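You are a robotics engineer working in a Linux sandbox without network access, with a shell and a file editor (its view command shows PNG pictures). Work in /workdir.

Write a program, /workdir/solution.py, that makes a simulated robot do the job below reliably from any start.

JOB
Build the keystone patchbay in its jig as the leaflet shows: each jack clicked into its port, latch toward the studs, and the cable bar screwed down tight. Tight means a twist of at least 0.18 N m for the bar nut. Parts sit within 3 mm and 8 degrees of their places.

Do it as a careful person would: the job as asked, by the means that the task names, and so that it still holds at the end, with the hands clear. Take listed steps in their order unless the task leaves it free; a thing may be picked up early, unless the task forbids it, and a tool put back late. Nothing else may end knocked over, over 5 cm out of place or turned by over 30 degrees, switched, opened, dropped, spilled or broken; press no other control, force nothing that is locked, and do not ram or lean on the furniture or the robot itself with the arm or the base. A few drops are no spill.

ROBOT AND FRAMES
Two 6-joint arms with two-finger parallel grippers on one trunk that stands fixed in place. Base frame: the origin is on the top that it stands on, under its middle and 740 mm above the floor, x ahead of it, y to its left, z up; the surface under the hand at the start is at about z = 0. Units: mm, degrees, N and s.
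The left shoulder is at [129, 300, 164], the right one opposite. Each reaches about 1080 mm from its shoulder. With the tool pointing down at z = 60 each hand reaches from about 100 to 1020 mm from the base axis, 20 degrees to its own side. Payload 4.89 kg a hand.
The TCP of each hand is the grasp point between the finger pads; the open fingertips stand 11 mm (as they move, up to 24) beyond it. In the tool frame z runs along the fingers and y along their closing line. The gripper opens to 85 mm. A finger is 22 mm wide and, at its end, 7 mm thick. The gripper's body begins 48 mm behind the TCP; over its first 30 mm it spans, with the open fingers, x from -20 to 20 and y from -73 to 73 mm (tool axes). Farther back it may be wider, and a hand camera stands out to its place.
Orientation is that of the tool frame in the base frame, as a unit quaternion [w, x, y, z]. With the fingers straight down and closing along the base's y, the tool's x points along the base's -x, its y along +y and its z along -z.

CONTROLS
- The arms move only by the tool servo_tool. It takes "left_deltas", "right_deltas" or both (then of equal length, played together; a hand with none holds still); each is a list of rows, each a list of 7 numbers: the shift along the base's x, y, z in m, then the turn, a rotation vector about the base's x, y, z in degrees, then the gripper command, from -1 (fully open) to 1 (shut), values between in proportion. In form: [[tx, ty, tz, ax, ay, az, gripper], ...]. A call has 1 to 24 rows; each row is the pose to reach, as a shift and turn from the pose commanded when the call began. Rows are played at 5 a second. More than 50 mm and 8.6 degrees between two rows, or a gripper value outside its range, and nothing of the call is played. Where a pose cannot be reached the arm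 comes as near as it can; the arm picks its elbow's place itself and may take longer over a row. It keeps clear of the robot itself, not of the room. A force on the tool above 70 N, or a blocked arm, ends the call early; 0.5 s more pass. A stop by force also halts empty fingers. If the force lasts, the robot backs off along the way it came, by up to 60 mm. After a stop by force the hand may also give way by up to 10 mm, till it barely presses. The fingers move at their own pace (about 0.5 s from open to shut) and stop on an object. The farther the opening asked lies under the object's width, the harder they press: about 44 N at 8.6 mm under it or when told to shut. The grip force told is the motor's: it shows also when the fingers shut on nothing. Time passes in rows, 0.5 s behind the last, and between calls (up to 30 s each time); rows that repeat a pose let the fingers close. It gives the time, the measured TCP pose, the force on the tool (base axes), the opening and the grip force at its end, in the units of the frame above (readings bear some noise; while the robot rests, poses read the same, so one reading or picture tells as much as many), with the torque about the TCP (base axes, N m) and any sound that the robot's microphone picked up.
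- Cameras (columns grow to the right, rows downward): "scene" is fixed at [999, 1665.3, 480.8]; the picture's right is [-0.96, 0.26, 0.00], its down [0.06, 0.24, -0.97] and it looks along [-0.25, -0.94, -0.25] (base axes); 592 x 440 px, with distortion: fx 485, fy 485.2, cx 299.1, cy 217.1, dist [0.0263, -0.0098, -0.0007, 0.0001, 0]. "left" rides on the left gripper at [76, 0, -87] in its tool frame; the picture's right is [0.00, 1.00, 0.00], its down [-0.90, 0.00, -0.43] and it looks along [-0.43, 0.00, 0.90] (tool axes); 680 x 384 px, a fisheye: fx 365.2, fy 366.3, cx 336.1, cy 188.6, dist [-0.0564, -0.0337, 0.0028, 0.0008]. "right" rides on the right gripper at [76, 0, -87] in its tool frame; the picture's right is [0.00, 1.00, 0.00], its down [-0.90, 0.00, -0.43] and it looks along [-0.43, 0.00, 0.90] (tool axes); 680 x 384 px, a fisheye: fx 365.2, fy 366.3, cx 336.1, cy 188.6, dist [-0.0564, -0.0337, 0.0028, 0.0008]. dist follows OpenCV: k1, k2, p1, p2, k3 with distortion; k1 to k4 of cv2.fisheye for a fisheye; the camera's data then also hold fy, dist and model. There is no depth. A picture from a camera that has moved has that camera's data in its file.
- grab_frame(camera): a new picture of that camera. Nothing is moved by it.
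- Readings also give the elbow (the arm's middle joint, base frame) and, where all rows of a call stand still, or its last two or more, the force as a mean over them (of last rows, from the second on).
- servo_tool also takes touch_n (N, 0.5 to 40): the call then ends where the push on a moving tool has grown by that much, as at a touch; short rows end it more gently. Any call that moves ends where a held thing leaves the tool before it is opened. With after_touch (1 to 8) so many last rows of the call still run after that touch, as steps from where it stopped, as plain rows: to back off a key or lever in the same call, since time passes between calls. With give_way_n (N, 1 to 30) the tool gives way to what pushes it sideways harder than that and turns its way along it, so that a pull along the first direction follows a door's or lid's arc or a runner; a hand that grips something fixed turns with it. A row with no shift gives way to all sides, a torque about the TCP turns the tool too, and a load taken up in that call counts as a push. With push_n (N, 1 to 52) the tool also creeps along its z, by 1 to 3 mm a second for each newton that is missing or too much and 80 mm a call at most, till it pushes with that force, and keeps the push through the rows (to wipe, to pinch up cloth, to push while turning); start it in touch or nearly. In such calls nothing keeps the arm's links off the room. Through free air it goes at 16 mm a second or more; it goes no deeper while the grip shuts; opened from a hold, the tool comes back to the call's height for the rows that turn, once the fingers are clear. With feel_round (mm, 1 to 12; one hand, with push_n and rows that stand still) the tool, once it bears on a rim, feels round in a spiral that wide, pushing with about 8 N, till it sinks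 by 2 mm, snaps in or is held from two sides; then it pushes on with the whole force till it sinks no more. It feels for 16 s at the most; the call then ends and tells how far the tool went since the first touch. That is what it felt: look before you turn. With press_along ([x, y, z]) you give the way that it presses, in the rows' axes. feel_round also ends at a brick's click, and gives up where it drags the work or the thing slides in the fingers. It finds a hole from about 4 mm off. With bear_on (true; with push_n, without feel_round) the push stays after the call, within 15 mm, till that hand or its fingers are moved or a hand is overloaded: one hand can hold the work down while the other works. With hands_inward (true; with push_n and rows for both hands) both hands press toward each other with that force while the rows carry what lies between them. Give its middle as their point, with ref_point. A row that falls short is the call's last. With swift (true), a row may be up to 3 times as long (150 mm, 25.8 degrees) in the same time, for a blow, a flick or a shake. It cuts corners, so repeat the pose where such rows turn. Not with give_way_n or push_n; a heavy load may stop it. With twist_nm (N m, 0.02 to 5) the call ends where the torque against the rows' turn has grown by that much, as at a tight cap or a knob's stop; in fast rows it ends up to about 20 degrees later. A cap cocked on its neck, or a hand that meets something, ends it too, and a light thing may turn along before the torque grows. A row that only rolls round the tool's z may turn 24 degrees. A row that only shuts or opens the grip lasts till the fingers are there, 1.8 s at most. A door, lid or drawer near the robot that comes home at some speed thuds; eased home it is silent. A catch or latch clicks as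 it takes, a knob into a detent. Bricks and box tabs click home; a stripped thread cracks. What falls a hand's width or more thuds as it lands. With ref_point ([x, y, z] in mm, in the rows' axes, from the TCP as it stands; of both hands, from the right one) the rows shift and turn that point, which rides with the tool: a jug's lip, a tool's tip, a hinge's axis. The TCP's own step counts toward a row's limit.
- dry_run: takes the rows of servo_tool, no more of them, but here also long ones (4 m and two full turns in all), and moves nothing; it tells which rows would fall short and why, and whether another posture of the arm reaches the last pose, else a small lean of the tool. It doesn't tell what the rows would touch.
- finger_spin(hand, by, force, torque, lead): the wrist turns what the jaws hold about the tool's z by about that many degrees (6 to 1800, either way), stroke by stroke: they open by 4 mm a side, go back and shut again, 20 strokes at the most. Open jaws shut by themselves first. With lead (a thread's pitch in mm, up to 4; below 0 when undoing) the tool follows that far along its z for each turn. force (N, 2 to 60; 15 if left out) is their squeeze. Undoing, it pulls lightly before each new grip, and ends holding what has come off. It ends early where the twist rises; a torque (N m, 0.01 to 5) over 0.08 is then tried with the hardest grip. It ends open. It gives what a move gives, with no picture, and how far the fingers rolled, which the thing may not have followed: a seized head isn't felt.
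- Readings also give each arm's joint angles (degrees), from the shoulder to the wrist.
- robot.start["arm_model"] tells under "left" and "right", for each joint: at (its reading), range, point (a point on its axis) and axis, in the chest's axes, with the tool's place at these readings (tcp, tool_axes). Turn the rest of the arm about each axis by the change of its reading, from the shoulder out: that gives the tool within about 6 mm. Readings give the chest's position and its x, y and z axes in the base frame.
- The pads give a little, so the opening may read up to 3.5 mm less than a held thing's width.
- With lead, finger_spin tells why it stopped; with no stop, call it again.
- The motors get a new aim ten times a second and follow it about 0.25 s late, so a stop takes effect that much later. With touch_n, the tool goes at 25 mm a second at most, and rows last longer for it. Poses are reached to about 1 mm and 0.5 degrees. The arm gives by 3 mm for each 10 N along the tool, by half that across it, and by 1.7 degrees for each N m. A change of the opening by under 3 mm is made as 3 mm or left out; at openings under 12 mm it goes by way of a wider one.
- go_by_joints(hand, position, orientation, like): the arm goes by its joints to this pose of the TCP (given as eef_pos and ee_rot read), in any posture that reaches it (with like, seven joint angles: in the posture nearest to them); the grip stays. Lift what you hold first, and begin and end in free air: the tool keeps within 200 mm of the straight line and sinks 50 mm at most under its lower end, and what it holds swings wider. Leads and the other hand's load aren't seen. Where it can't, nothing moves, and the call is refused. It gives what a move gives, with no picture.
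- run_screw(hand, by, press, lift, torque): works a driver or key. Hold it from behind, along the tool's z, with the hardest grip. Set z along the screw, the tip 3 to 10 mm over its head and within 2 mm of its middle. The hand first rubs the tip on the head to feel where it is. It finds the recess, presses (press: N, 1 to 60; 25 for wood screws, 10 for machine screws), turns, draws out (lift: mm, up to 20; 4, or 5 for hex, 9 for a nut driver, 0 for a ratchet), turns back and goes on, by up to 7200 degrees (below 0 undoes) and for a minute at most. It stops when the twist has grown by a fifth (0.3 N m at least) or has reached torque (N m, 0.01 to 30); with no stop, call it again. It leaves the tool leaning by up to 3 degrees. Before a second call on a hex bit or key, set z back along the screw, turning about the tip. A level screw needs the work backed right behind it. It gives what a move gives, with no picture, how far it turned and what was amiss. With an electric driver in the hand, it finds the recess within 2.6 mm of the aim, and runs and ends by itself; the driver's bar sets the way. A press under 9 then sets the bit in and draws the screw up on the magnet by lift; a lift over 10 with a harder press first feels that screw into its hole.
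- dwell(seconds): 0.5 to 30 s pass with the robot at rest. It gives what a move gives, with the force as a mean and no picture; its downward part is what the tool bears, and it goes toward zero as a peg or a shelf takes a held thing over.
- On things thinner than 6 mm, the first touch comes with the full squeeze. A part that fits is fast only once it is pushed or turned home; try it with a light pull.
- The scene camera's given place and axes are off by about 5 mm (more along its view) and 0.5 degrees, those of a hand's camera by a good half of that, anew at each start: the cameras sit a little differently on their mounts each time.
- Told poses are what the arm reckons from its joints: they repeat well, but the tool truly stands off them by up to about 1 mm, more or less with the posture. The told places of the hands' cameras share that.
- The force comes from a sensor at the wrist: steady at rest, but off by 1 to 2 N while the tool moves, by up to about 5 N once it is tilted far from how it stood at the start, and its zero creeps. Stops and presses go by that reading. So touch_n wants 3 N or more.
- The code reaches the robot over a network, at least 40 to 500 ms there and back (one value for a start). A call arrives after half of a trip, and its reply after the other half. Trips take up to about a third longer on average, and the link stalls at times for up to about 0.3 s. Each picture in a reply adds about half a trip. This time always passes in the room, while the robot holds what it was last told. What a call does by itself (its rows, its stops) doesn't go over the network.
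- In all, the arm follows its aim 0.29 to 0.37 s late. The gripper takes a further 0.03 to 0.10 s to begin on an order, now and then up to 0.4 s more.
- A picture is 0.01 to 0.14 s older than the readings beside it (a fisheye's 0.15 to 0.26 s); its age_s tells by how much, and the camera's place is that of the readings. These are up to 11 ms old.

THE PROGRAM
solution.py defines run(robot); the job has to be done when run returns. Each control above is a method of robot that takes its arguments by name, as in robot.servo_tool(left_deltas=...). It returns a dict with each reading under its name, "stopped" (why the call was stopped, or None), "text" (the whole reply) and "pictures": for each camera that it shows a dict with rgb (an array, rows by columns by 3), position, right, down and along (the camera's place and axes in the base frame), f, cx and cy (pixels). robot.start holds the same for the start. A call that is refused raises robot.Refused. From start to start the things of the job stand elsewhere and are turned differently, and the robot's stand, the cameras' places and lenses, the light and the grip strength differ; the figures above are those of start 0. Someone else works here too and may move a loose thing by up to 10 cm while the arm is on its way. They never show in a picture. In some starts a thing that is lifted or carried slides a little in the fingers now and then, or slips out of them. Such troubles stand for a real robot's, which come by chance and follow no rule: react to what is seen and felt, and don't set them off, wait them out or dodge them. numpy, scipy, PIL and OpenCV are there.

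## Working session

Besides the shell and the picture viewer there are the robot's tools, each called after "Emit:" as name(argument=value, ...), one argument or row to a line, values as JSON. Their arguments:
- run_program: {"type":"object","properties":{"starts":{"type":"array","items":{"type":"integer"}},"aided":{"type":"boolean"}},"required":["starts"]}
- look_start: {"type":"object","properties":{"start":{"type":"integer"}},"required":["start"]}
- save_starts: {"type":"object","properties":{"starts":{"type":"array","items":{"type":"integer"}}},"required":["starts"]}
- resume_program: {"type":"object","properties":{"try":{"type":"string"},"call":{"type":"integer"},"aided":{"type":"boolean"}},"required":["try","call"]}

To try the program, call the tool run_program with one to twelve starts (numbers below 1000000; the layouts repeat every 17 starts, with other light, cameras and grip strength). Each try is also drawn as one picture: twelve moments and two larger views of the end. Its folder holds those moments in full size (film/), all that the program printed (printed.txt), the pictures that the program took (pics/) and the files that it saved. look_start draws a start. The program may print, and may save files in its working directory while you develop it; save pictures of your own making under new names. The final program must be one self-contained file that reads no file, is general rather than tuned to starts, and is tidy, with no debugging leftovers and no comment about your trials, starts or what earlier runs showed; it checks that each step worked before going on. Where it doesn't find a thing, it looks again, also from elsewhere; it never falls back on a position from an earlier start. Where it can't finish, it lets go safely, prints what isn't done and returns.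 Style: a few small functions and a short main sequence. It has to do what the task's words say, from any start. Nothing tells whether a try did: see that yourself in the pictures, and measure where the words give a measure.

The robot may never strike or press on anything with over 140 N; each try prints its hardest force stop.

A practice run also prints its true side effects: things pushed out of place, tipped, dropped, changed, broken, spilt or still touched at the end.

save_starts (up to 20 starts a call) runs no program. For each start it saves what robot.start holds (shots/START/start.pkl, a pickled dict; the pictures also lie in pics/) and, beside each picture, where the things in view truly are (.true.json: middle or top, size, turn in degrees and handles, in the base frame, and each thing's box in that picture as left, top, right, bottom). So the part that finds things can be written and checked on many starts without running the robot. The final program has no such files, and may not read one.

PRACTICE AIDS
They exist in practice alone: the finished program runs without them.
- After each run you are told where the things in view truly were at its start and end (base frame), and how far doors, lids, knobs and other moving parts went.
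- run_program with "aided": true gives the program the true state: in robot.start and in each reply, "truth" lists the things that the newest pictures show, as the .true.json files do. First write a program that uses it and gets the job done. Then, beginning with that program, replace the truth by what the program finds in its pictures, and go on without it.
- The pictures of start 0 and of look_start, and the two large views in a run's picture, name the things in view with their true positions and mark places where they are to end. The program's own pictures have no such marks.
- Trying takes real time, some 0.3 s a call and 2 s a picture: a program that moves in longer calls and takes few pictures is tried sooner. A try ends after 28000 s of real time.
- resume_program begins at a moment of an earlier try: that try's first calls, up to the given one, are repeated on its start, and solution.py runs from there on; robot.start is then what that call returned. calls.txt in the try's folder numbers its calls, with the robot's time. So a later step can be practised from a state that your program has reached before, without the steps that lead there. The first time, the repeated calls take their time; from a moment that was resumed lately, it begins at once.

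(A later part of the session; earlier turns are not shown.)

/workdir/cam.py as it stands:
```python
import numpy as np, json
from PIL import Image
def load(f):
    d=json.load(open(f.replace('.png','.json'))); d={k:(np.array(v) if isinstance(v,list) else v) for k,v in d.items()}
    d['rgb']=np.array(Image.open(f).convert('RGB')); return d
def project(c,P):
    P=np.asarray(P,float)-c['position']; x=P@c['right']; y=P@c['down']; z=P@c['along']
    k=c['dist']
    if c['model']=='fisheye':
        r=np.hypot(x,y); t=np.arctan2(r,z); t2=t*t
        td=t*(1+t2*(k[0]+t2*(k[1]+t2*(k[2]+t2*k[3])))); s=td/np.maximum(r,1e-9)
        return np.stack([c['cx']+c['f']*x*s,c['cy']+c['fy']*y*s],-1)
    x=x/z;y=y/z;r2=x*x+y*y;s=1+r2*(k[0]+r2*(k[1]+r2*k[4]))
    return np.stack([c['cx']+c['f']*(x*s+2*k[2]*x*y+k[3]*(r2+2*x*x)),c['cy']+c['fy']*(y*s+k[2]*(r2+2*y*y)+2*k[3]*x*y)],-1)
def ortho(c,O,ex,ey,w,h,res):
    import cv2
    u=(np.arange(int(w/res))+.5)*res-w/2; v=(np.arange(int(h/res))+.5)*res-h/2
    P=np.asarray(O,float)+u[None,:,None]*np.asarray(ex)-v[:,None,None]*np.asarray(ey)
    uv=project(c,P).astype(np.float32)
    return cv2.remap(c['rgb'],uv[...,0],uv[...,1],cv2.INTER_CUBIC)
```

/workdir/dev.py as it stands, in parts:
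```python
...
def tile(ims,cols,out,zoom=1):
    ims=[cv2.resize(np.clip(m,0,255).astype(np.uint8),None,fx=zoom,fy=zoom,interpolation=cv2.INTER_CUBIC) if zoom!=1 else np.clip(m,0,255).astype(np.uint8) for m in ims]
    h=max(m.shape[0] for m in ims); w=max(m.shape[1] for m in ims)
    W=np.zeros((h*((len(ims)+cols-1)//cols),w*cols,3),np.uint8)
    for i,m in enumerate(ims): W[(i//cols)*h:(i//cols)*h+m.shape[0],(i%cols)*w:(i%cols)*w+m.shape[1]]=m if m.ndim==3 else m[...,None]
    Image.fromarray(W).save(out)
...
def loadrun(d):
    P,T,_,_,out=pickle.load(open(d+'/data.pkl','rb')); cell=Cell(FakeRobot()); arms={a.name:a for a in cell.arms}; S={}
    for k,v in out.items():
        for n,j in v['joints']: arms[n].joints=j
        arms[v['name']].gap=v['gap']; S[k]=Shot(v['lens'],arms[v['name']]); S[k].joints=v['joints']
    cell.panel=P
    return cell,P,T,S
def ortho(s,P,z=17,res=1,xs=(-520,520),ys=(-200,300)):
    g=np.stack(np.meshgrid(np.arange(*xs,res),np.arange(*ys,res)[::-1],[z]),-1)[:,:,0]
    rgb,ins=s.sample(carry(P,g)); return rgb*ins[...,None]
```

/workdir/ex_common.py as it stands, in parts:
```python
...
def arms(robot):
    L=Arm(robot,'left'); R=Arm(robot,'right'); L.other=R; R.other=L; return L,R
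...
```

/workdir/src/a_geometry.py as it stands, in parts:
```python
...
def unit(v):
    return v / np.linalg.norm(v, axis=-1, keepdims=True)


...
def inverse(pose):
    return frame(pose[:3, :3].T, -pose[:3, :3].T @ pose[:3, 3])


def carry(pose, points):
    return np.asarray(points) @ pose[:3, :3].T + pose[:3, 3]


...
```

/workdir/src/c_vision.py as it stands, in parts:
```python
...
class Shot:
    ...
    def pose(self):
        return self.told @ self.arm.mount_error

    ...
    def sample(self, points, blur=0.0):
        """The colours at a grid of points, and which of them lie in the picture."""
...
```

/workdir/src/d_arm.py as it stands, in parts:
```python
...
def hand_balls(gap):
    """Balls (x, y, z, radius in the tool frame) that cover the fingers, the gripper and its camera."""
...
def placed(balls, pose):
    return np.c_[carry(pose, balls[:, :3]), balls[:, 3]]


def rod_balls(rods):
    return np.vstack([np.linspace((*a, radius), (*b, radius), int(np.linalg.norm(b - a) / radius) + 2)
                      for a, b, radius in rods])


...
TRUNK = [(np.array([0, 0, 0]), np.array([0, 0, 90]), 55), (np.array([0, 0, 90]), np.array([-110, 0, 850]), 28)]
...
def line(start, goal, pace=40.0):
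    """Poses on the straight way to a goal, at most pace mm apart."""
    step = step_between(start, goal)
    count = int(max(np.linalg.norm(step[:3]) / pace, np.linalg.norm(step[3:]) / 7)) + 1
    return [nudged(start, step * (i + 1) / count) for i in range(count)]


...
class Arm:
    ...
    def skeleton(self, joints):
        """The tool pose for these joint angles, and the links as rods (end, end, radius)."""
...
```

Emit:
run_program(
  starts=[18,19,20,22,23,24,25,27,28,29,30,31],
  aided=true,
)

```text
start 18: the program ran to its end; ended at 213 s after 139 calls; force stops 0; side effects: none; picture: runs/019_start18/film.png
truly, at the start (base frame, mm): spacer tube middle [630.0, 632.0, 17.0], turned -116.0 degrees; spacer tube middle [544.0, 359.0, 25.0], turned -26.0 degrees; cable bar middle [390.0, 284.0, 23.0], turned -135.0 degrees; panel jack middle [619.0, 479.0, 17.0], turned 107.0 degrees; panel jack middle [397.0, 522.0, 17.0], turned 61.0 degrees; panel jack middle [170.0, 102.0, 17.0], turned -10.0 degrees; panel jack middle [456.0, 505.0, 17.0], turned 54.0 degrees; panel jack middle [485.0, 465.0, 17.0], turned 92.0 degrees; panel jack middle [226.0, 45.0, 17.0], turned -169.0 degrees; panel jack middle [103.0, 272.0, 17.0], turned -12.0 degrees; bar nut middle [366.0, 148.0, 16.0], turned 156.0 degrees; bar nut middle [223.0, 210.0, 16.0], turned 148.0 degrees; patchbay leaflet middle [539.0, 112.0, 133.0], turned -135.0 degrees; blue network lead middle [567.0, 749.0, 3.0]; white network lead middle [616.0, 700.0, 3.0]; blue network plug middle [631.0, 840.0, 6.0], turned -45.0 degrees
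truly, at the end (base frame, mm): spacer tube middle [630.0, 632.0, 17.0], turned -116.0 degrees; cable bar middle [390.0, 284.0, 23.0], turned -135.0 degrees; panel jack middle [619.0, 479.0, 17.0], turned 107.0 degrees; panel jack middle [37.0, 90.0, 9.0], turned 56.0 degrees; panel jack middle [397.0, 522.0, 17.0], turned 61.0 degrees; panel jack middle [170.0, 102.0, 17.0], turned -10.0 degrees; panel jack middle [456.0, 505.0, 17.0], turned 54.0 degrees; panel jack middle [485.0, 465.0, 17.0], turned 92.0 degrees; panel jack middle [226.0, 45.0, 17.0], turned -169.0 degrees; panel jack middle [103.0, 272.0, 17.0], turned -12.0 degrees; bar nut middle [366.0, 148.0, 16.0], turned 156.0 degrees; bar nut middle [223.0, 210.0, 16.0], turned 148.0 degrees; white network lead middle [616.0, 700.0, 3.0]; blue network lead middle [567.0, 749.0, 3.0]; white network plug middle [707.0, 764.0, 6.0], turned -45.0 degrees; white network plug middle [679.0, 792.0, 6.0], turned -45.0 degrees

start 19: the program ran to its end; ended at 269 s after 144 calls; force stops 0; side effects: none; picture: runs/019_start19/film.png
truly, at the start (base frame, mm): spacer tube middle [530.0, 471.0, 25.0], turned 16.0 degrees; spacer tube middle [522.0, 520.0, 25.0], turned 176.0 degrees; cable bar middle [390.0, 284.0, 23.0], turned -135.0 degrees; panel jack middle [471.0, 533.0, 17.0], turned -152.0 degrees; panel jack middle [465.0, 225.0, 17.0], turned 156.0 degrees; panel jack middle [524.0, 627.0, 17.0], turned 49.0 degrees; panel jack middle [87.0, 95.0, 13.0], turned -135.0 degrees; panel jack middle [461.0, 468.0, 17.0], turned 69.0 degrees; panel jack middle [544.0, 351.0, 17.0], turned -107.0 degrees; panel jack middle [246.0, 82.0, 17.0], turned -21.0 degrees; panel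 jack middle [173.0, 228.0, 17.0], turned -108.0 degrees; bar nut middle [432.0, 418.0, 16.0], turned 132.0 degrees; bar nut middle [235.0, 402.0, 16.0], turned 130.0 degrees; patchbay leaflet middle [550.0, 113.0, 133.0], turned -136.0 degrees; patchbay kit board middle [348.0, 327.0, 10.0], turned -135.0 degrees; keystone panel middle [298.0, 376.0, 35.0], turned -135.0 degrees
truly, at the end (base frame, mm): spacer tube middle [530.0, 471.0, 25.0], turned 16.0 degrees; spacer tube middle [522.0, 520.0, 25.0], turned 176.0 degrees; cable bar middle [390.0, 284.0, 23.0], turned -135.0 degrees; panel jack middle [471.0, 533.0, 17.0], turned -152.0 degrees; panel jack middle [465.0, 225.0, 17.0], turned 156.0 degrees; panel jack middle [524.0, 627.0, 17.0], turned 49.0 degrees; panel jack middle [87.0, 95.0, 13.0], turned -135.0 degrees; panel jack middle [461.0, 468.0, 17.0], turned 69.0 degrees; panel jack middle [544.0, 351.0, 17.0], turned -107.0 degrees; panel jack middle [246.0, 82.0, 17.0], turned -21.0 degrees; panel jack middle [173.0, 228.0, 17.0], turned -108.0 degrees; bar nut middle [432.0, 418.0, 16.0], turned 132.0 degrees; bar nut middle [186.0, 350.0, 16.0], turned 144.0 degrees; white network lead middle [616.0, 700.0, 3.0]; blue network lead middle [567.0, 749.0, 3.0]; white network plug middle [679.0, 792.0, 6.0], turned -45.0 degrees

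start 20: the program ran to its end; ended at 208 s after 137 calls; force stops 0; side effects: none; picture: runs/019_start20/film.png
truly, at the start (base frame, mm): spacer tube middle [465.0, 566.0, 25.0], turned 30.0 degrees; spacer tube middle [404.0, 479.0, 25.0], turned -138.0 degrees; cable bar middle [390.0, 284.0, 23.0], turned -135.0 degrees; panel jack middle [603.0, 521.0, 17.0], turned -36.0 degrees; panel jack middle [298.0, 59.0, 17.0], turned -128.0 degrees; panel jack middle [222.0, 427.0, 17.0], turned 61.0 degrees; panel jack middle [165.0, 56.0, 17.0], turned -143.0 degrees; panel jack middle [427.0, 369.0, 17.0], turned -4.0 degrees; panel jack middle [553.0, 358.0, 17.0], turned 32.0 degrees; panel jack middle [294.0, 259.0, 17.0], turned 19.0 degrees; panel jack middle [198.0, 232.0, 17.0], turned -128.0 degrees; bar nut middle [472.0, 310.0, 16.0], turned 44.0 degrees; patchbay leaflet middle [552.0, 130.0, 133.0], turned -134.0 degrees; keystone panel middle [298.0, 376.0, 35.0], turned -135.0 degrees; patchbay kit board middle [348.0, 327.0, 10.0], turned -135.0 degrees; blue network lead middle [567.0, 749.0, 3.0]
truly, at the end (base frame, mm): spacer tube middle [465.0, 566.0, 25.0], turned 30.0 degrees; spacer tube middle [404.0, 479.0, 25.0], turned -138.0 degrees; cable bar middle [390.0, 284.0, 23.0], turned -135.0 degrees; panel jack middle [603.0, 521.0, 17.0], turned -36.0 degrees; panel jack middle [298.0, 59.0, 17.0], turned -128.0 degrees; panel jack middle [222.0, 427.0, 17.0], turned 61.0 degrees; panel jack middle [427.0, 369.0, 17.0], turned -4.0 degrees; panel jack middle [553.0, 358.0, 17.0], turned 32.0 degrees; panel jack middle [294.0, 259.0, 17.0], turned 19.0 degrees; panel jack middle [198.0, 232.0, 17.0],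 turned -128.0 degrees; bar nut middle [472.0, 310.0, 16.0], turned 44.0 degrees; white network lead middle [616.0, 700.0, 3.0]; blue network lead middle [567.0, 749.0, 3.0]; white network plug middle [707.0, 764.0, 6.0], turned -45.0 degrees; white network plug middle [679.0, 792.0, 6.0], turned -45.0 degrees; blue network plug middle [659.0, 812.0, 6.0], turned -45.0 degrees

start 22: the program ran to its end; ended at 221 s after 146 calls; force stops 0; side effects: none; picture: runs/019_start22/film.png
truly, at the start (base frame, mm): spacer tube middle [504.0, 264.0, 25.0], turned -153.0 degrees; spacer tube middle [465.0, 491.0, 25.0], turned 14.0 degrees; cable bar middle [355.0, 249.0, 23.0], turned -135.0 degrees; panel jack middle [362.0, 320.0, 17.0], turned -76.0 degrees; panel jack middle [293.0, 116.0, 17.0], turned -146.0 degrees; panel jack middle [424.0, 384.0, 17.0], turned -36.0 degrees; panel jack middle [101.0, -5.0, 11.0], turned -147.0 degrees; panel jack middle [561.0, 570.0, 9.0], turned -64.0 degrees; panel jack middle [605.0, 369.0, 17.0], turned -94.0 degrees; panel jack middle [221.0, 217.0, 17.0], turned 3.0 degrees; panel jack middle [135.0, 338.0, 17.0], turned 156.0 degrees; bar nut middle [346.0, 139.0, 16.0], turned 124.0 degrees; bar nut middle [290.0, 257.0, 16.0], turned -19.0 degrees; patchbay leaflet middle [520.0, 79.0, 133.0], turned -137.0 degrees; keystone panel middle [263.0, 341.0, 35.0], turned -135.0 degrees; patchbay kit board middle [313.0, 291.0, 10.0], turned -135.0 degrees
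truly, at the end (base frame, mm): spacer tube middle [465.0, 491.0, 25.0], turned 14.0 degrees; cable bar middle [355.0, 249.0, 23.0], turned -135.0 degrees; panel jack middle [362.0, 320.0, 17.0], turned -76.0 degrees; panel jack middle [293.0, 116.0, 17.0], turned -146.0 degrees; panel jack middle [424.0, 384.0, 17.0], turned -36.0 degrees; panel jack middle [561.0, 570.0, 9.0], turned -64.0 degrees; panel jack middle [605.0, 369.0, 17.0], turned -94.0 degrees; panel jack middle [221.0, 217.0, 17.0], turned 3.0 degrees; panel jack middle [135.0, 338.0, 17.0], turned 156.0 degrees; bar nut middle [346.0, 139.0, 16.0], turned 124.0 degrees; bar nut middle [290.0, 257.0, 16.0], turned -19.0 degrees; white network lead middle [580.0, 665.0, 3.0]; blue network lead middle [532.0, 713.0, 3.0]; white network plug middle [672.0, 728.0, 6.0], turned -45.0 degrees; white network plug middle [643.0, 757.0, 6.0], turned -45.0 degrees; blue network plug middle [624.0, 776.0, 6.0], turned -45.0 degrees

start 23: the program ran to its end; ended at 208 s after 142 calls; force stops 0; side effects: none; picture: runs/019_start23/film.png
truly, at the start (base frame, mm): spacer tube middle [646.0, 604.0, 17.0], turned 136.0 degrees; spacer tube middle [421.0, 206.0, 25.0], turned 175.0 degrees; cable bar middle [390.0, 284.0, 23.0], turned -135.0 degrees; panel jack middle [372.0, 577.0, 17.0], turned 16.0 degrees; panel jack middle [488.0, 305.0, 17.0], turned -10.0 degrees; panel jack middle [547.0, 510.0, 17.0], turned -84.0 degrees; panel jack middle [238.0, 422.0, 17.0], turned 46.0 degrees; panel jack middle [591.0, 369.0, 17.0], turned -30.0 degrees; panel jack middle [449.0, 404.0, 17.0], turned 87.0 degrees; panel jack middle [389.0, 337.0, 17.0], turned 64.0 degrees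; panel jack middle [213.0, 18.0, 17.0], turned -4.0 degrees; bar nut middle [333.0, 148.0, 16.0], turned 144.0 degrees; bar nut middle [125.0, 141.0, 17.0], turned 58.0 degrees; patchbay leaflet middle [558.0, 118.0, 133.0], turned -134.0 degrees; blue network lead middle [567.0, 749.0, 3.0]; patchbay kit board middle [348.0, 327.0, 10.0], turned -135.0 degrees
truly, at the end (base frame, mm): spacer tube middle [646.0, 604.0, 17.0], turned 136.0 degrees; spacer tube middle [421.0, 206.0, 25.0], turned 175.0 degrees; cable bar middle [390.0, 284.0, 23.0], turned -135.0 degrees; panel jack middle [372.0, 577.0, 17.0], turned 16.0 degrees; panel jack middle [488.0, 305.0, 17.0], turned -10.0 degrees; panel jack middle [547.0, 510.0, 17.0], turned -84.0 degrees; panel jack middle [591.0, 369.0, 17.0], turned -30.0 degrees; panel jack middle [449.0, 404.0, 17.0], turned 87.0 degrees; panel jack middle [389.0, 337.0, 17.0], turned 64.0 degrees; panel jack middle [213.0, 18.0, 17.0], turned -4.0 degrees; bar nut middle [333.0, 148.0, 16.0], turned 144.0 degrees; bar nut middle [125.0, 141.0, 17.0], turned 58.0 degrees; white network lead middle [616.0, 700.0, 3.0]; blue network lead middle [567.0, 749.0, 3.0]; white network plug middle [679.0, 792.0, 6.0], turned -45.0 degrees; blue network plug middle [659.0, 812.0, 6.0], turned -45.0 degrees

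start 24: the program ran to its end; ended at 242 s after 146 calls; force stops 0; side effects: none; picture: runs/019_start24/film.png
truly, at the start (base frame, mm): spacer tube middle [372.0, 522.0, 25.0], turned -16.0 degrees; spacer tube middle [525.0, 573.0, 17.0], turned -119.0 degrees; cable bar middle [355.0, 249.0, 23.0], turned -135.0 degrees; panel jack middle [560.0, 379.0, 17.0], turned -145.0 degrees; panel jack middle [235.0, 78.0, 17.0], turned 169.0 degrees; panel jack middle [494.0, 256.0, 17.0], turned 55.0 degrees; panel jack middle [331.0, 140.0, 17.0], turned 129.0 degrees; panel jack middle [367.0, 352.0, 17.0], turned -151.0 degrees; panel jack middle [477.0, 338.0, 17.0], turned -168.0 degrees; panel jack middle [64.0, 65.0, 17.0], turned -124.0 degrees; panel jack middle [136.0, 332.0, 17.0], turned -55.0 degrees; bar nut middle [101.0, 163.0, 16.0], turned -65.0 degrees; bar nut middle [406.0, 197.0, 16.0], turned -13.0 degrees; patchbay leaflet middle [520.0, 87.0, 133.0], turned -132.0 degrees; white network lead middle [581.0, 665.0, 3.0]; blue network lead middle [532.0, 713.0, 3.0]
truly, at the end (base frame, mm): spacer tube middle [372.0, 522.0, 25.0], turned -16.0 degrees; spacer tube middle [525.0, 573.0, 17.0], turned -119.0 degrees; cable bar middle [355.0, 249.0, 23.0], turned -135.0 degrees; panel jack middle [560.0, 379.0, 17.0], turned -145.0 degrees; panel jack middle [235.0, 78.0, 17.0], turned 169.0 degrees; panel jack middle [494.0, 256.0, 17.0], turned 55.0 degrees; panel jack middle [331.0, 140.0, 17.0], turned 129.0 degrees; panel jack middle [367.0, 352.0, 17.0], turned -151.0 degrees; panel jack middle [477.0, 338.0, 17.0], turned -168.0 degrees; panel jack middle [64.0, 65.0, 17.0], turned -124.0 degrees;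 panel jack middle [136.0, 332.0, 17.0], turned -55.0 degrees; bar nut middle [101.0, 163.0, 16.0], turned -65.0 degrees; white network lead middle [581.0, 665.0, 3.0]; blue network lead middle [532.0, 713.0, 3.0]; white network plug middle [672.0, 728.0, 6.0], turned -45.0 degrees; white network plug middle [643.0, 757.0, 6.0], turned -45.0 degrees

start 25: the program ran to its end; ended at 217 s after 145 calls; force stops 0; side effects: none; picture: runs/019_start25/film.png
truly, at the start (base frame, mm): spacer tube middle [339.0, 493.0, 25.0], turned -113.0 degrees; spacer tube middle [243.0, 449.0, 25.0], turned 143.0 degrees; cable bar middle [390.0, 284.0, 23.0], turned -135.0 degrees; panel jack middle [564.0, 545.0, 17.0], turned 68.0 degrees; panel jack middle [77.0, 69.0, 9.0], turned -116.0 degrees; panel jack middle [532.0, 322.0, 17.0], turned 8.0 degrees; panel jack middle [51.0, 228.0, 17.0], turned 131.0 degrees; panel jack middle [538.0, 478.0, 17.0], turned 129.0 degrees; panel jack middle [463.0, 460.0, 17.0], turned -151.0 degrees; panel jack middle [258.0, 218.0, 17.0], turned 87.0 degrees; panel jack middle [230.0, 122.0, 17.0], turned -90.0 degrees; bar nut middle [182.0, 98.0, 16.0], turned -24.0 degrees; bar nut middle [155.0, 286.0, 16.0], turned 74.0 degrees; patchbay leaflet middle [575.0, 146.0, 133.0], turned -137.0 degrees; blue network lead middle [567.0, 749.0, 3.0]; patchbay kit board middle [348.0, 327.0, 10.0], turned -135.0 degrees
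truly, at the end (base frame, mm): spacer tube middle [339.0, 493.0, 25.0], turned -113.0 degrees; cable bar middle [390.0, 284.0, 23.0], turned -135.0 degrees; panel jack middle [564.0, 545.0, 17.0], turned 68.0 degrees; panel jack middle [77.0, 69.0, 9.0], turned -116.0 degrees; panel jack middle [532.0, 322.0, 17.0], turned 8.0 degrees; panel jack middle [51.0, 228.0, 17.0], turned 131.0 degrees; panel jack middle [538.0, 478.0, 17.0], turned 129.0 degrees; panel jack middle [463.0, 460.0, 17.0], turned -151.0 degrees; panel jack middle [258.0, 218.0, 17.0], turned 87.0 degrees; panel jack middle [230.0, 122.0, 17.0], turned -90.0 degrees; bar nut middle [182.0, 98.0, 16.0], turned -24.0 degrees; white network lead middle [616.0, 700.0, 3.0]; blue network lead middle [567.0, 749.0, 3.0]; white network plug middle [707.0, 764.0, 6.0], turned -45.0 degrees; white network plug middle [679.0, 792.0, 6.0], turned -45.0 degrees; blue network plug middle [659.0, 812.0, 6.0], turned -45.0 degrees

start 27: the program ran to its end; ended at 221 s after 141 calls; force stops 0; side effects: none; picture: runs/019_start27/film.png
truly, at the start (base frame, mm): spacer tube middle [388.0, 346.0, 25.0], turned 36.0 degrees; spacer tube middle [378.0, 542.0, 25.0], turned 145.0 degrees; cable bar middle [355.0, 249.0, 23.0], turned -135.0 degrees; panel jack middle [577.0, 497.0, 17.0], turned -22.0 degrees; panel jack middle [142.0, 0.0, 17.0], turned -174.0 degrees; panel jack middle [546.0, 461.0, 17.0], turned -143.0 degrees; panel jack middle [185.0, 373.0, 17.0], turned 25.0 degrees; panel jack middle [498.0, 466.0, 17.0], turned 84.0 degrees; panel jack middle [344.0, 516.0, 17.0], turned -82.0 degrees; panel jack middle [85.0, 242.0, 17.0], turned -33.0 degrees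; panel jack middle [364.0, 185.0, 17.0], turned 47.0 degrees; bar nut middle [204.0, 187.0, 16.0], turned 165.0 degrees; patchbay leaflet middle [516.0, 77.0, 133.0], turned -133.0 degrees; keystone panel middle [263.0, 341.0, 35.0], turned -135.0 degrees; patchbay kit board middle [313.0, 291.0, 10.0], turned -135.0 degrees; white network lead middle [580.0, 665.0, 3.0]
truly, at the end (base frame, mm): spacer tube middle [388.0, 346.0, 25.0], turned 36.0 degrees; spacer tube middle [378.0, 542.0, 25.0], turned 145.0 degrees; cable bar middle [355.0, 249.0, 23.0], turned -135.0 degrees; panel jack middle [577.0, 497.0, 17.0], turned -22.0 degrees; panel jack middle [205.0, -19.0, 17.0], turned 179.0 degrees; panel jack middle [546.0, 461.0, 17.0], turned -143.0 degrees; panel jack middle [185.0, 373.0, 17.0], turned 24.0 degrees; panel jack middle [498.0, 466.0, 17.0], turned 84.0 degrees; panel jack middle [344.0, 516.0, 17.0], turned -82.0 degrees; panel jack middle [85.0, 242.0, 17.0], turned -33.0 degrees; panel jack middle [364.0, 185.0, 17.0], turned 47.0 degrees; bar nut middle [-14.0, 195.0, 16.0], turned 10.0 degrees; bar nut middle [204.0, 187.0, 16.0], turned 165.0 degrees; white network lead middle [580.0, 665.0, 3.0]; blue network lead middle [532.0, 713.0, 3.0]; white network plug middle [672.0, 728.0, 6.0], turned -45.0 degrees

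start 28: the program ran to its end; ended at 250 s after 143 calls; force stops 0; side effects: none; picture: runs/019_start28/film.png
truly, at the start (base frame, mm): spacer tube middle [605.0, 479.0, 25.0], turned -25.0 degrees; spacer tube middle [453.0, 538.0, 25.0], turned -31.0 degrees; cable bar middle [390.0, 284.0, 23.0], turned -135.0 degrees; panel jack middle [547.0, 617.0, 16.0], turned 59.0 degrees; panel jack middle [424.0, 191.0, 17.0], turned 12.0 degrees; panel jack middle [410.0, 590.0, 17.0], turned 154.0 degrees; panel jack middle [49.0, 86.0, 9.0], turned 159.0 degrees; panel jack middle [307.0, 299.0, 17.0], turned 4.0 degrees; panel jack middle [393.0, 504.0, 17.0], turned -96.0 degrees; panel jack middle [224.0, 388.0, 17.0], turned -64.0 degrees; panel jack middle [125.0, 200.0, 17.0], turned 91.0 degrees; bar nut middle [257.0, 412.0, 16.0], turned -48.0 degrees; bar nut middle [216.0, 177.0, 16.0], turned -59.0 degrees; patchbay leaflet middle [537.0, 106.0, 133.0], turned -133.0 degrees; keystone panel middle [298.0, 376.0, 35.0], turned -135.0 degrees; patchbay kit board middle [348.0, 327.0, 10.0], turned -135.0 degrees
truly, at the end (base frame, mm): spacer tube middle [605.0, 479.0, 25.0], turned -25.0 degrees; spacer tube middle [453.0, 538.0, 25.0], turned -31.0 degrees; cable bar middle [390.0, 284.0, 23.0], turned -135.0 degrees; panel jack middle [547.0, 617.0, 16.0], turned 59.0 degrees; panel jack middle [410.0, 590.0, 17.0], turned 154.0 degrees; panel jack middle [49.0, 86.0, 9.0], turned 159.0 degrees; panel jack middle [307.0, 299.0, 17.0], turned 4.0 degrees; panel jack middle [393.0, 504.0, 17.0], turned -96.0 degrees; panel jack middle [224.0, 388.0, 17.0], turned -64.0 degrees; panel jack middle [125.0, 200.0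, 17.0], turned 91.0 degrees; bar nut middle [257.0, 412.0, 16.0], turned -48.0 degrees; bar nut middle [216.0, 177.0, 16.0], turned -59.0 degrees; white network lead middle [616.0, 700.0, 3.0]; blue network lead middle [567.0, 749.0, 3.0]; white network plug middle [707.0, 764.0, 6.0], turned -45.0 degrees; white network plug middle [679.0, 792.0, 6.0], turned -45.0 degrees

start 29: the program ran to its end; ended at 222 s after 145 calls; force stops 0; side effects: none; picture: runs/019_start29/film.png
truly, at the start (base frame, mm): spacer tube middle [523.0, 467.0, 25.0], turned 146.0 degrees; spacer tube middle [627.0, 419.0, 25.0], turned 139.0 degrees; cable bar middle [390.0, 284.0, 23.0], turned -135.0 degrees; panel jack middle [457.0, 535.0, 18.0], turned -45.0 degrees; panel jack middle [193.0, 366.0, 17.0], turned -92.0 degrees; panel jack middle [606.0, 372.0, 17.0], turned -46.0 degrees; panel jack middle [316.0, 268.0, 17.0], turned 96.0 degrees; panel jack middle [504.0, 323.0, 17.0], turned 87.0 degrees; panel jack middle [586.0, 550.0, 17.0], turned 56.0 degrees; panel jack middle [287.0, 76.0, 17.0], turned 151.0 degrees; panel jack middle [190.0, 200.0, 17.0], turned -165.0 degrees; bar nut middle [462.0, 271.0, 16.0], turned -135.0 degrees; bar nut middle [264.0, 180.0, 16.0], turned -43.0 degrees; patchbay leaflet middle [556.0, 136.0, 133.0], turned -135.0 degrees; keystone panel middle [298.0, 376.0, 35.0], turned -135.0 degrees; patchbay kit board middle [348.0, 327.0, 10.0], turned -135.0 degrees
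truly, at the end (base frame, mm): spacer tube middle [523.0, 467.0, 25.0], turned 146.0 degrees; spacer tube middle [627.0, 419.0, 25.0], turned 139.0 degrees; cable bar middle [390.0, 284.0, 23.0], turned -135.0 degrees; panel jack middle [457.0, 535.0, 18.0], turned -45.0 degrees; panel jack middle [193.0, 366.0, 17.0], turned -92.0 degrees; panel jack middle [606.0, 372.0, 17.0], turned -46.0 degrees; panel jack middle [316.0, 268.0, 17.0], turned 96.0 degrees; panel jack middle [504.0, 323.0, 17.0], turned 87.0 degrees; panel jack middle [586.0, 550.0, 17.0], turned 56.0 degrees; panel jack middle [287.0, 76.0, 17.0], turned 151.0 degrees; panel jack middle [190.0, 200.0, 17.0], turned -165.0 degrees; bar nut middle [462.0, 271.0, 16.0], turned -135.0 degrees; bar nut middle [264.0, 180.0, 16.0], turned -43.0 degrees; white network lead middle [616.0, 700.0, 3.0]; blue network lead middle [567.0, 749.0, 3.0]; white network plug middle [707.0, 764.0, 6.0], turned -45.0 degrees

start 30: the program ran to its end; ended at 244 s after 145 calls; force stops 0; side effects: none; picture: runs/019_start30/film.png
truly, at the start (base frame, mm): spacer tube middle [495.0, 300.0, 25.0], turned 66.0 degrees; spacer tube middle [373.0, 165.0, 25.0], turned 39.0 degrees; cable bar middle [355.0, 249.0, 23.0], turned -135.0 degrees; panel jack middle [422.0, 370.0, 17.0], turned 68.0 degrees; panel jack middle [154.0, -21.0, 17.0], turned -166.0 degrees; panel jack middle [419.0, 432.0, 17.0], turned -44.0 degrees; panel jack middle [87.0, 257.0, 17.0], turned 173.0 degrees; panel jack middle [458.0, 614.0, 17.0], turned 77.0 degrees; panel jack middle [571.0, 444.0, 17.0], turned 78.0 degrees; panel jack middle [155.0, 87.0, 17.0], turned -116.0 degrees; panel jack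 middle [164.0, 154.0, 17.0], turned -152.0 degrees; bar nut middle [116.0, 96.0, 16.0], turned 101.0 degrees; bar nut middle [212.0, 375.0, 16.0], turned -53.0 degrees; patchbay leaflet middle [500.0, 70.0, 133.0], turned -133.0 degrees; white network lead middle [581.0, 665.0, 3.0]; blue network lead middle [532.0, 713.0, 3.0]
truly, at the end (base frame, mm): spacer tube middle [495.0, 300.0, 25.0], turned 66.0 degrees; spacer tube middle [373.0, 165.0, 25.0], turned 39.0 degrees; cable bar middle [355.0, 249.0, 23.0], turned -135.0 degrees; panel jack middle [154.0, -21.0, 17.0], turned -166.0 degrees; panel jack middle [419.0, 432.0, 17.0], turned -44.0 degrees; panel jack middle [87.0, 257.0, 17.0], turned 173.0 degrees; panel jack middle [458.0, 614.0, 17.0], turned 77.0 degrees; panel jack middle [571.0, 444.0, 17.0], turned 78.0 degrees; panel jack middle [155.0, 87.0, 17.0], turned -116.0 degrees; panel jack middle [164.0, 154.0, 17.0], turned -152.0 degrees; bar nut middle [116.0, 96.0, 16.0], turned 101.0 degrees; bar nut middle [212.0, 375.0, 16.0], turned -53.0 degrees; blue network lead middle [532.0, 713.0, 3.0]; white network lead middle [581.0, 665.0, 3.0]; blue network plug middle [624.0, 776.0, 6.0], turned -45.0 degrees; white network plug middle [643.0, 757.0, 6.0], turned -45.0 degrees

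start 31: the program ran to its end; ended at 199 s after 143 calls; force stops 0; side effects: none; picture: runs/019_start31/film.png
truly, at the start (base frame, mm): spacer tube middle [355.0, 165.0, 25.0], turned -54.0 degrees; spacer tube middle [363.0, 209.0, 25.0], turned 32.0 degrees; cable bar middle [355.0, 249.0, 23.0], turned -135.0 degrees; panel jack middle [405.0, 438.0, 17.0], turned -155.0 degrees; panel jack middle [140.0, 325.0, 17.0], turned 166.0 degrees; panel jack middle [448.0, 402.0, 17.0], turned -167.0 degrees; panel jack middle [157.0, 104.0, 17.0], turned 135.0 degrees; panel jack middle [531.0, 526.0, 17.0], turned -175.0 degrees; panel jack middle [658.0, 504.0, 9.0], turned 124.0 degrees; panel jack middle [139.0, 170.0, 18.0], turned 45.0 degrees; panel jack middle [204.0, 167.0, 17.0], turned -143.0 degrees; bar nut middle [81.0, 58.0, 16.0], turned 48.0 degrees; bar nut middle [317.0, 113.0, 16.0], turned 176.0 degrees; patchbay leaflet middle [510.0, 94.0, 133.0], turned -135.0 degrees; blue network lead middle [532.0, 713.0, 3.0]; white network lead middle [581.0, 665.0, 3.0]
truly, at the end (base frame, mm): spacer tube middle [355.0, 165.0, 25.0], turned -54.0 degrees; spacer tube middle [363.0, 209.0, 25.0], turned 32.0 degrees; cable bar middle [355.0, 249.0, 23.0], turned -135.0 degrees; panel jack middle [405.0, 438.0, 17.0], turned -155.0 degrees; panel jack middle [140.0, 325.0, 17.0], turned 166.0 degrees; panel jack middle [448.0, 402.0, 17.0], turned -167.0 degrees; panel jack middle [157.0, 104.0, 17.0], turned 135.0 degrees; panel jack middle [531.0, 526.0, 17.0], turned -175.0 degrees; panel jack middle [658.0, 504.0, 9.0], turned 124.0 degrees; panel jack middle [139.0, 170.0, 18.0], turned 45.0 degrees; panel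 jack middle [204.0, 167.0, 17.0], turned -143.0 degrees; bar nut middle [81.0, 58.0, 16.0], turned 48.0 degrees; bar nut middle [317.0, 113.0, 16.0], turned 176.0 degrees; white network lead middle [581.0, 665.0, 3.0]; white network plug middle [672.0, 728.0, 6.0], turned -45.0 degrees; blue network lead middle [532.0, 713.0, 3.0]
```

```bash
cd /workdir; ls src; ls -d runs/01[89]*/data.pkl | wc -l; cat runs/019*/printed.txt | head; python3 - <<'E'
from dev import *
R=sorted(glob.glob('runs/01[89]_*'))
ims=[]
for r in R:
    cell,P,T,S=loadrun(r); print(r,len(S),end='; ')
    ims.append(ortho(S['o0'],P,res=2.6))
tile(ims,3,'v/a.png')
E
```

```text
a_geometry.py
b_models.py
c_vision.py
d_arm.py
e_cell.py
14
runs/018_start17 41; runs/018_start21 41; runs/019_start18 39; runs/019_start19 41; runs/019_start20 39; runs/019_start22 41; runs/019_start23 41; runs/019_start24 41; runs/019_start25 41; runs/019_start27 39; runs/019_start28 41; runs/019_start29 41; runs/019_start30 41; runs/019_start31 41; 
```

View /workdir/v/a.png

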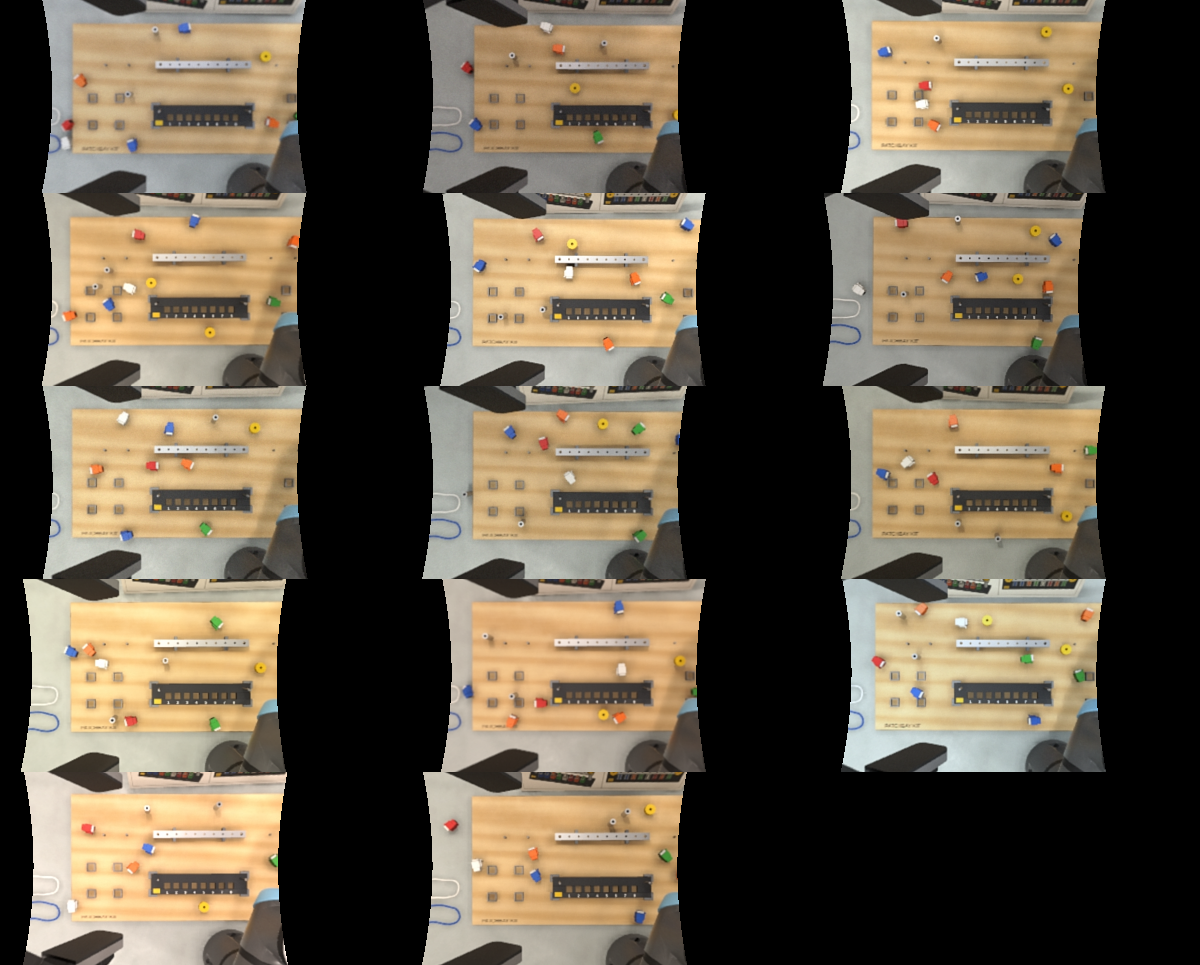

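```bash
cd /workdir; cat > t_col.py <<'E'
from dev import *
import matplotlib; matplotlib.use('Agg'); import matplotlib.pyplot as plt
E
python3 -c "import matplotlib" ; cat > t_col.py <<'E'
from dev import *
def hidden(eye,points,balls):
    toward=balls[:,:3]-eye; least=np.sqrt(np.maximum((toward**2).sum(1)-balls[:,3]**2,0)); k=least>balls[:,3]
    return (unit(points-eye)@toward[k].T>least[k]).any(-1)
pts=[];W=[]
for r in sorted(glob.glob('runs/01[89]_*')):
    cell,P,T,S=loadrun(r); arms={a.name:a for a in cell.arms}
    for k,s in S.items():
        if k[0] not in 'sc': continue
        balls=np.vstack([placed(hand_balls(85),s.tool)+[0,0,0,3],rod_balls(TRUNK)]+[rod_balls(arms[n].skeleton(j)[1][:6]) for n,j in s.joints])
        def get(g):
            g=carry(P,g); rgb,ins=s.sample(g); return rgb[ins&~hidden(s.pose[:3,3],g,balls)]
        grid=lambda xs,ys,z:np.stack(np.meshgrid(xs,ys,[z]),-1)[:,:,0]
        wood=np.median(get(grid(np.arange(-330,330,10.),np.arange(-90,230,10.),8)),0)
        tb=np.vstack([get(grid(np.r_[-450:-350:10.,350:390:10.],np.arange(-90,230,10.),0)),get(grid(np.r_[-350:350:10.],np.arange(-150,-110,10.),0))])
        W.append(wood)
        if len(tb)>30: pts.append(('table',np.median(tb,0),wood))
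        for t in T:
            c=carry(inverse(P),t['centre']); h={'p':8,'b':7,'s':17}[t['name'][0]]
            q=get(grid(c[0]+np.arange(-5,6.),c[1]+np.arange(-5,6.),c[2]+h))
            if len(q)>100 and np.linalg.norm(s.pose[:3,3]-t['centre'])<480: pts.append((t['name'],np.median(q,0),wood))
W=np.array(W); print(np.percentile(W,[0,10,50,90,100],axis=0))
pickle.dump(pts,open('cols.pkl','wb'))
im=np.full((800,1400,3),40,np.uint8)
for n,c,w in pts:
    l=np.log((c+8)/(w+8)); u,v,b=l[0]-l[1],l[2]-l[1],l.mean()
    col=[int(x) for x in np.clip(c/w*[215,175,118],0,255)]
    for p in ((int(300+u*200),int(450-v*230)),(int(950+v*230),int(250-b*350))):
        if n=='table': cv2.drawMarker(im,p,(0,255,255),0,4)
        elif n[0]=='s': cv2.drawMarker(im,p,(255,0,255),1,4)
        else: cv2.circle(im,p,2,col,-1)
for a in (-1,-.5,0,.5,1,1.5):
    for p,q in (((int(300+a*200),0),(int(300+a*200),800)),((0,int(450-a*230)),(700,int(450-a*230))),((int(950+a*230),0),(int(950+a*230),800)),((700,int(250-a*350)),(1400,int(250-a*350)))): cv2.line(im,p,q,(120,120,120) if a==0 else (65,65,65))
Image.fromarray(im).save('v/a.png')
E
python3 t_col.py
```

```text
[[159.41 128.91  90.82]
 [173.31 142.11  99.23]
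 [199.97 163.52 114.86]
 [227.96 188.37 134.67]
 [252.87 207.4  149.81]]Traceback (most recent call last):
  File "<string>", line 1, in <module>
    import matplotlib
ModuleNotFoundError: No module named 'matplotlib'
```

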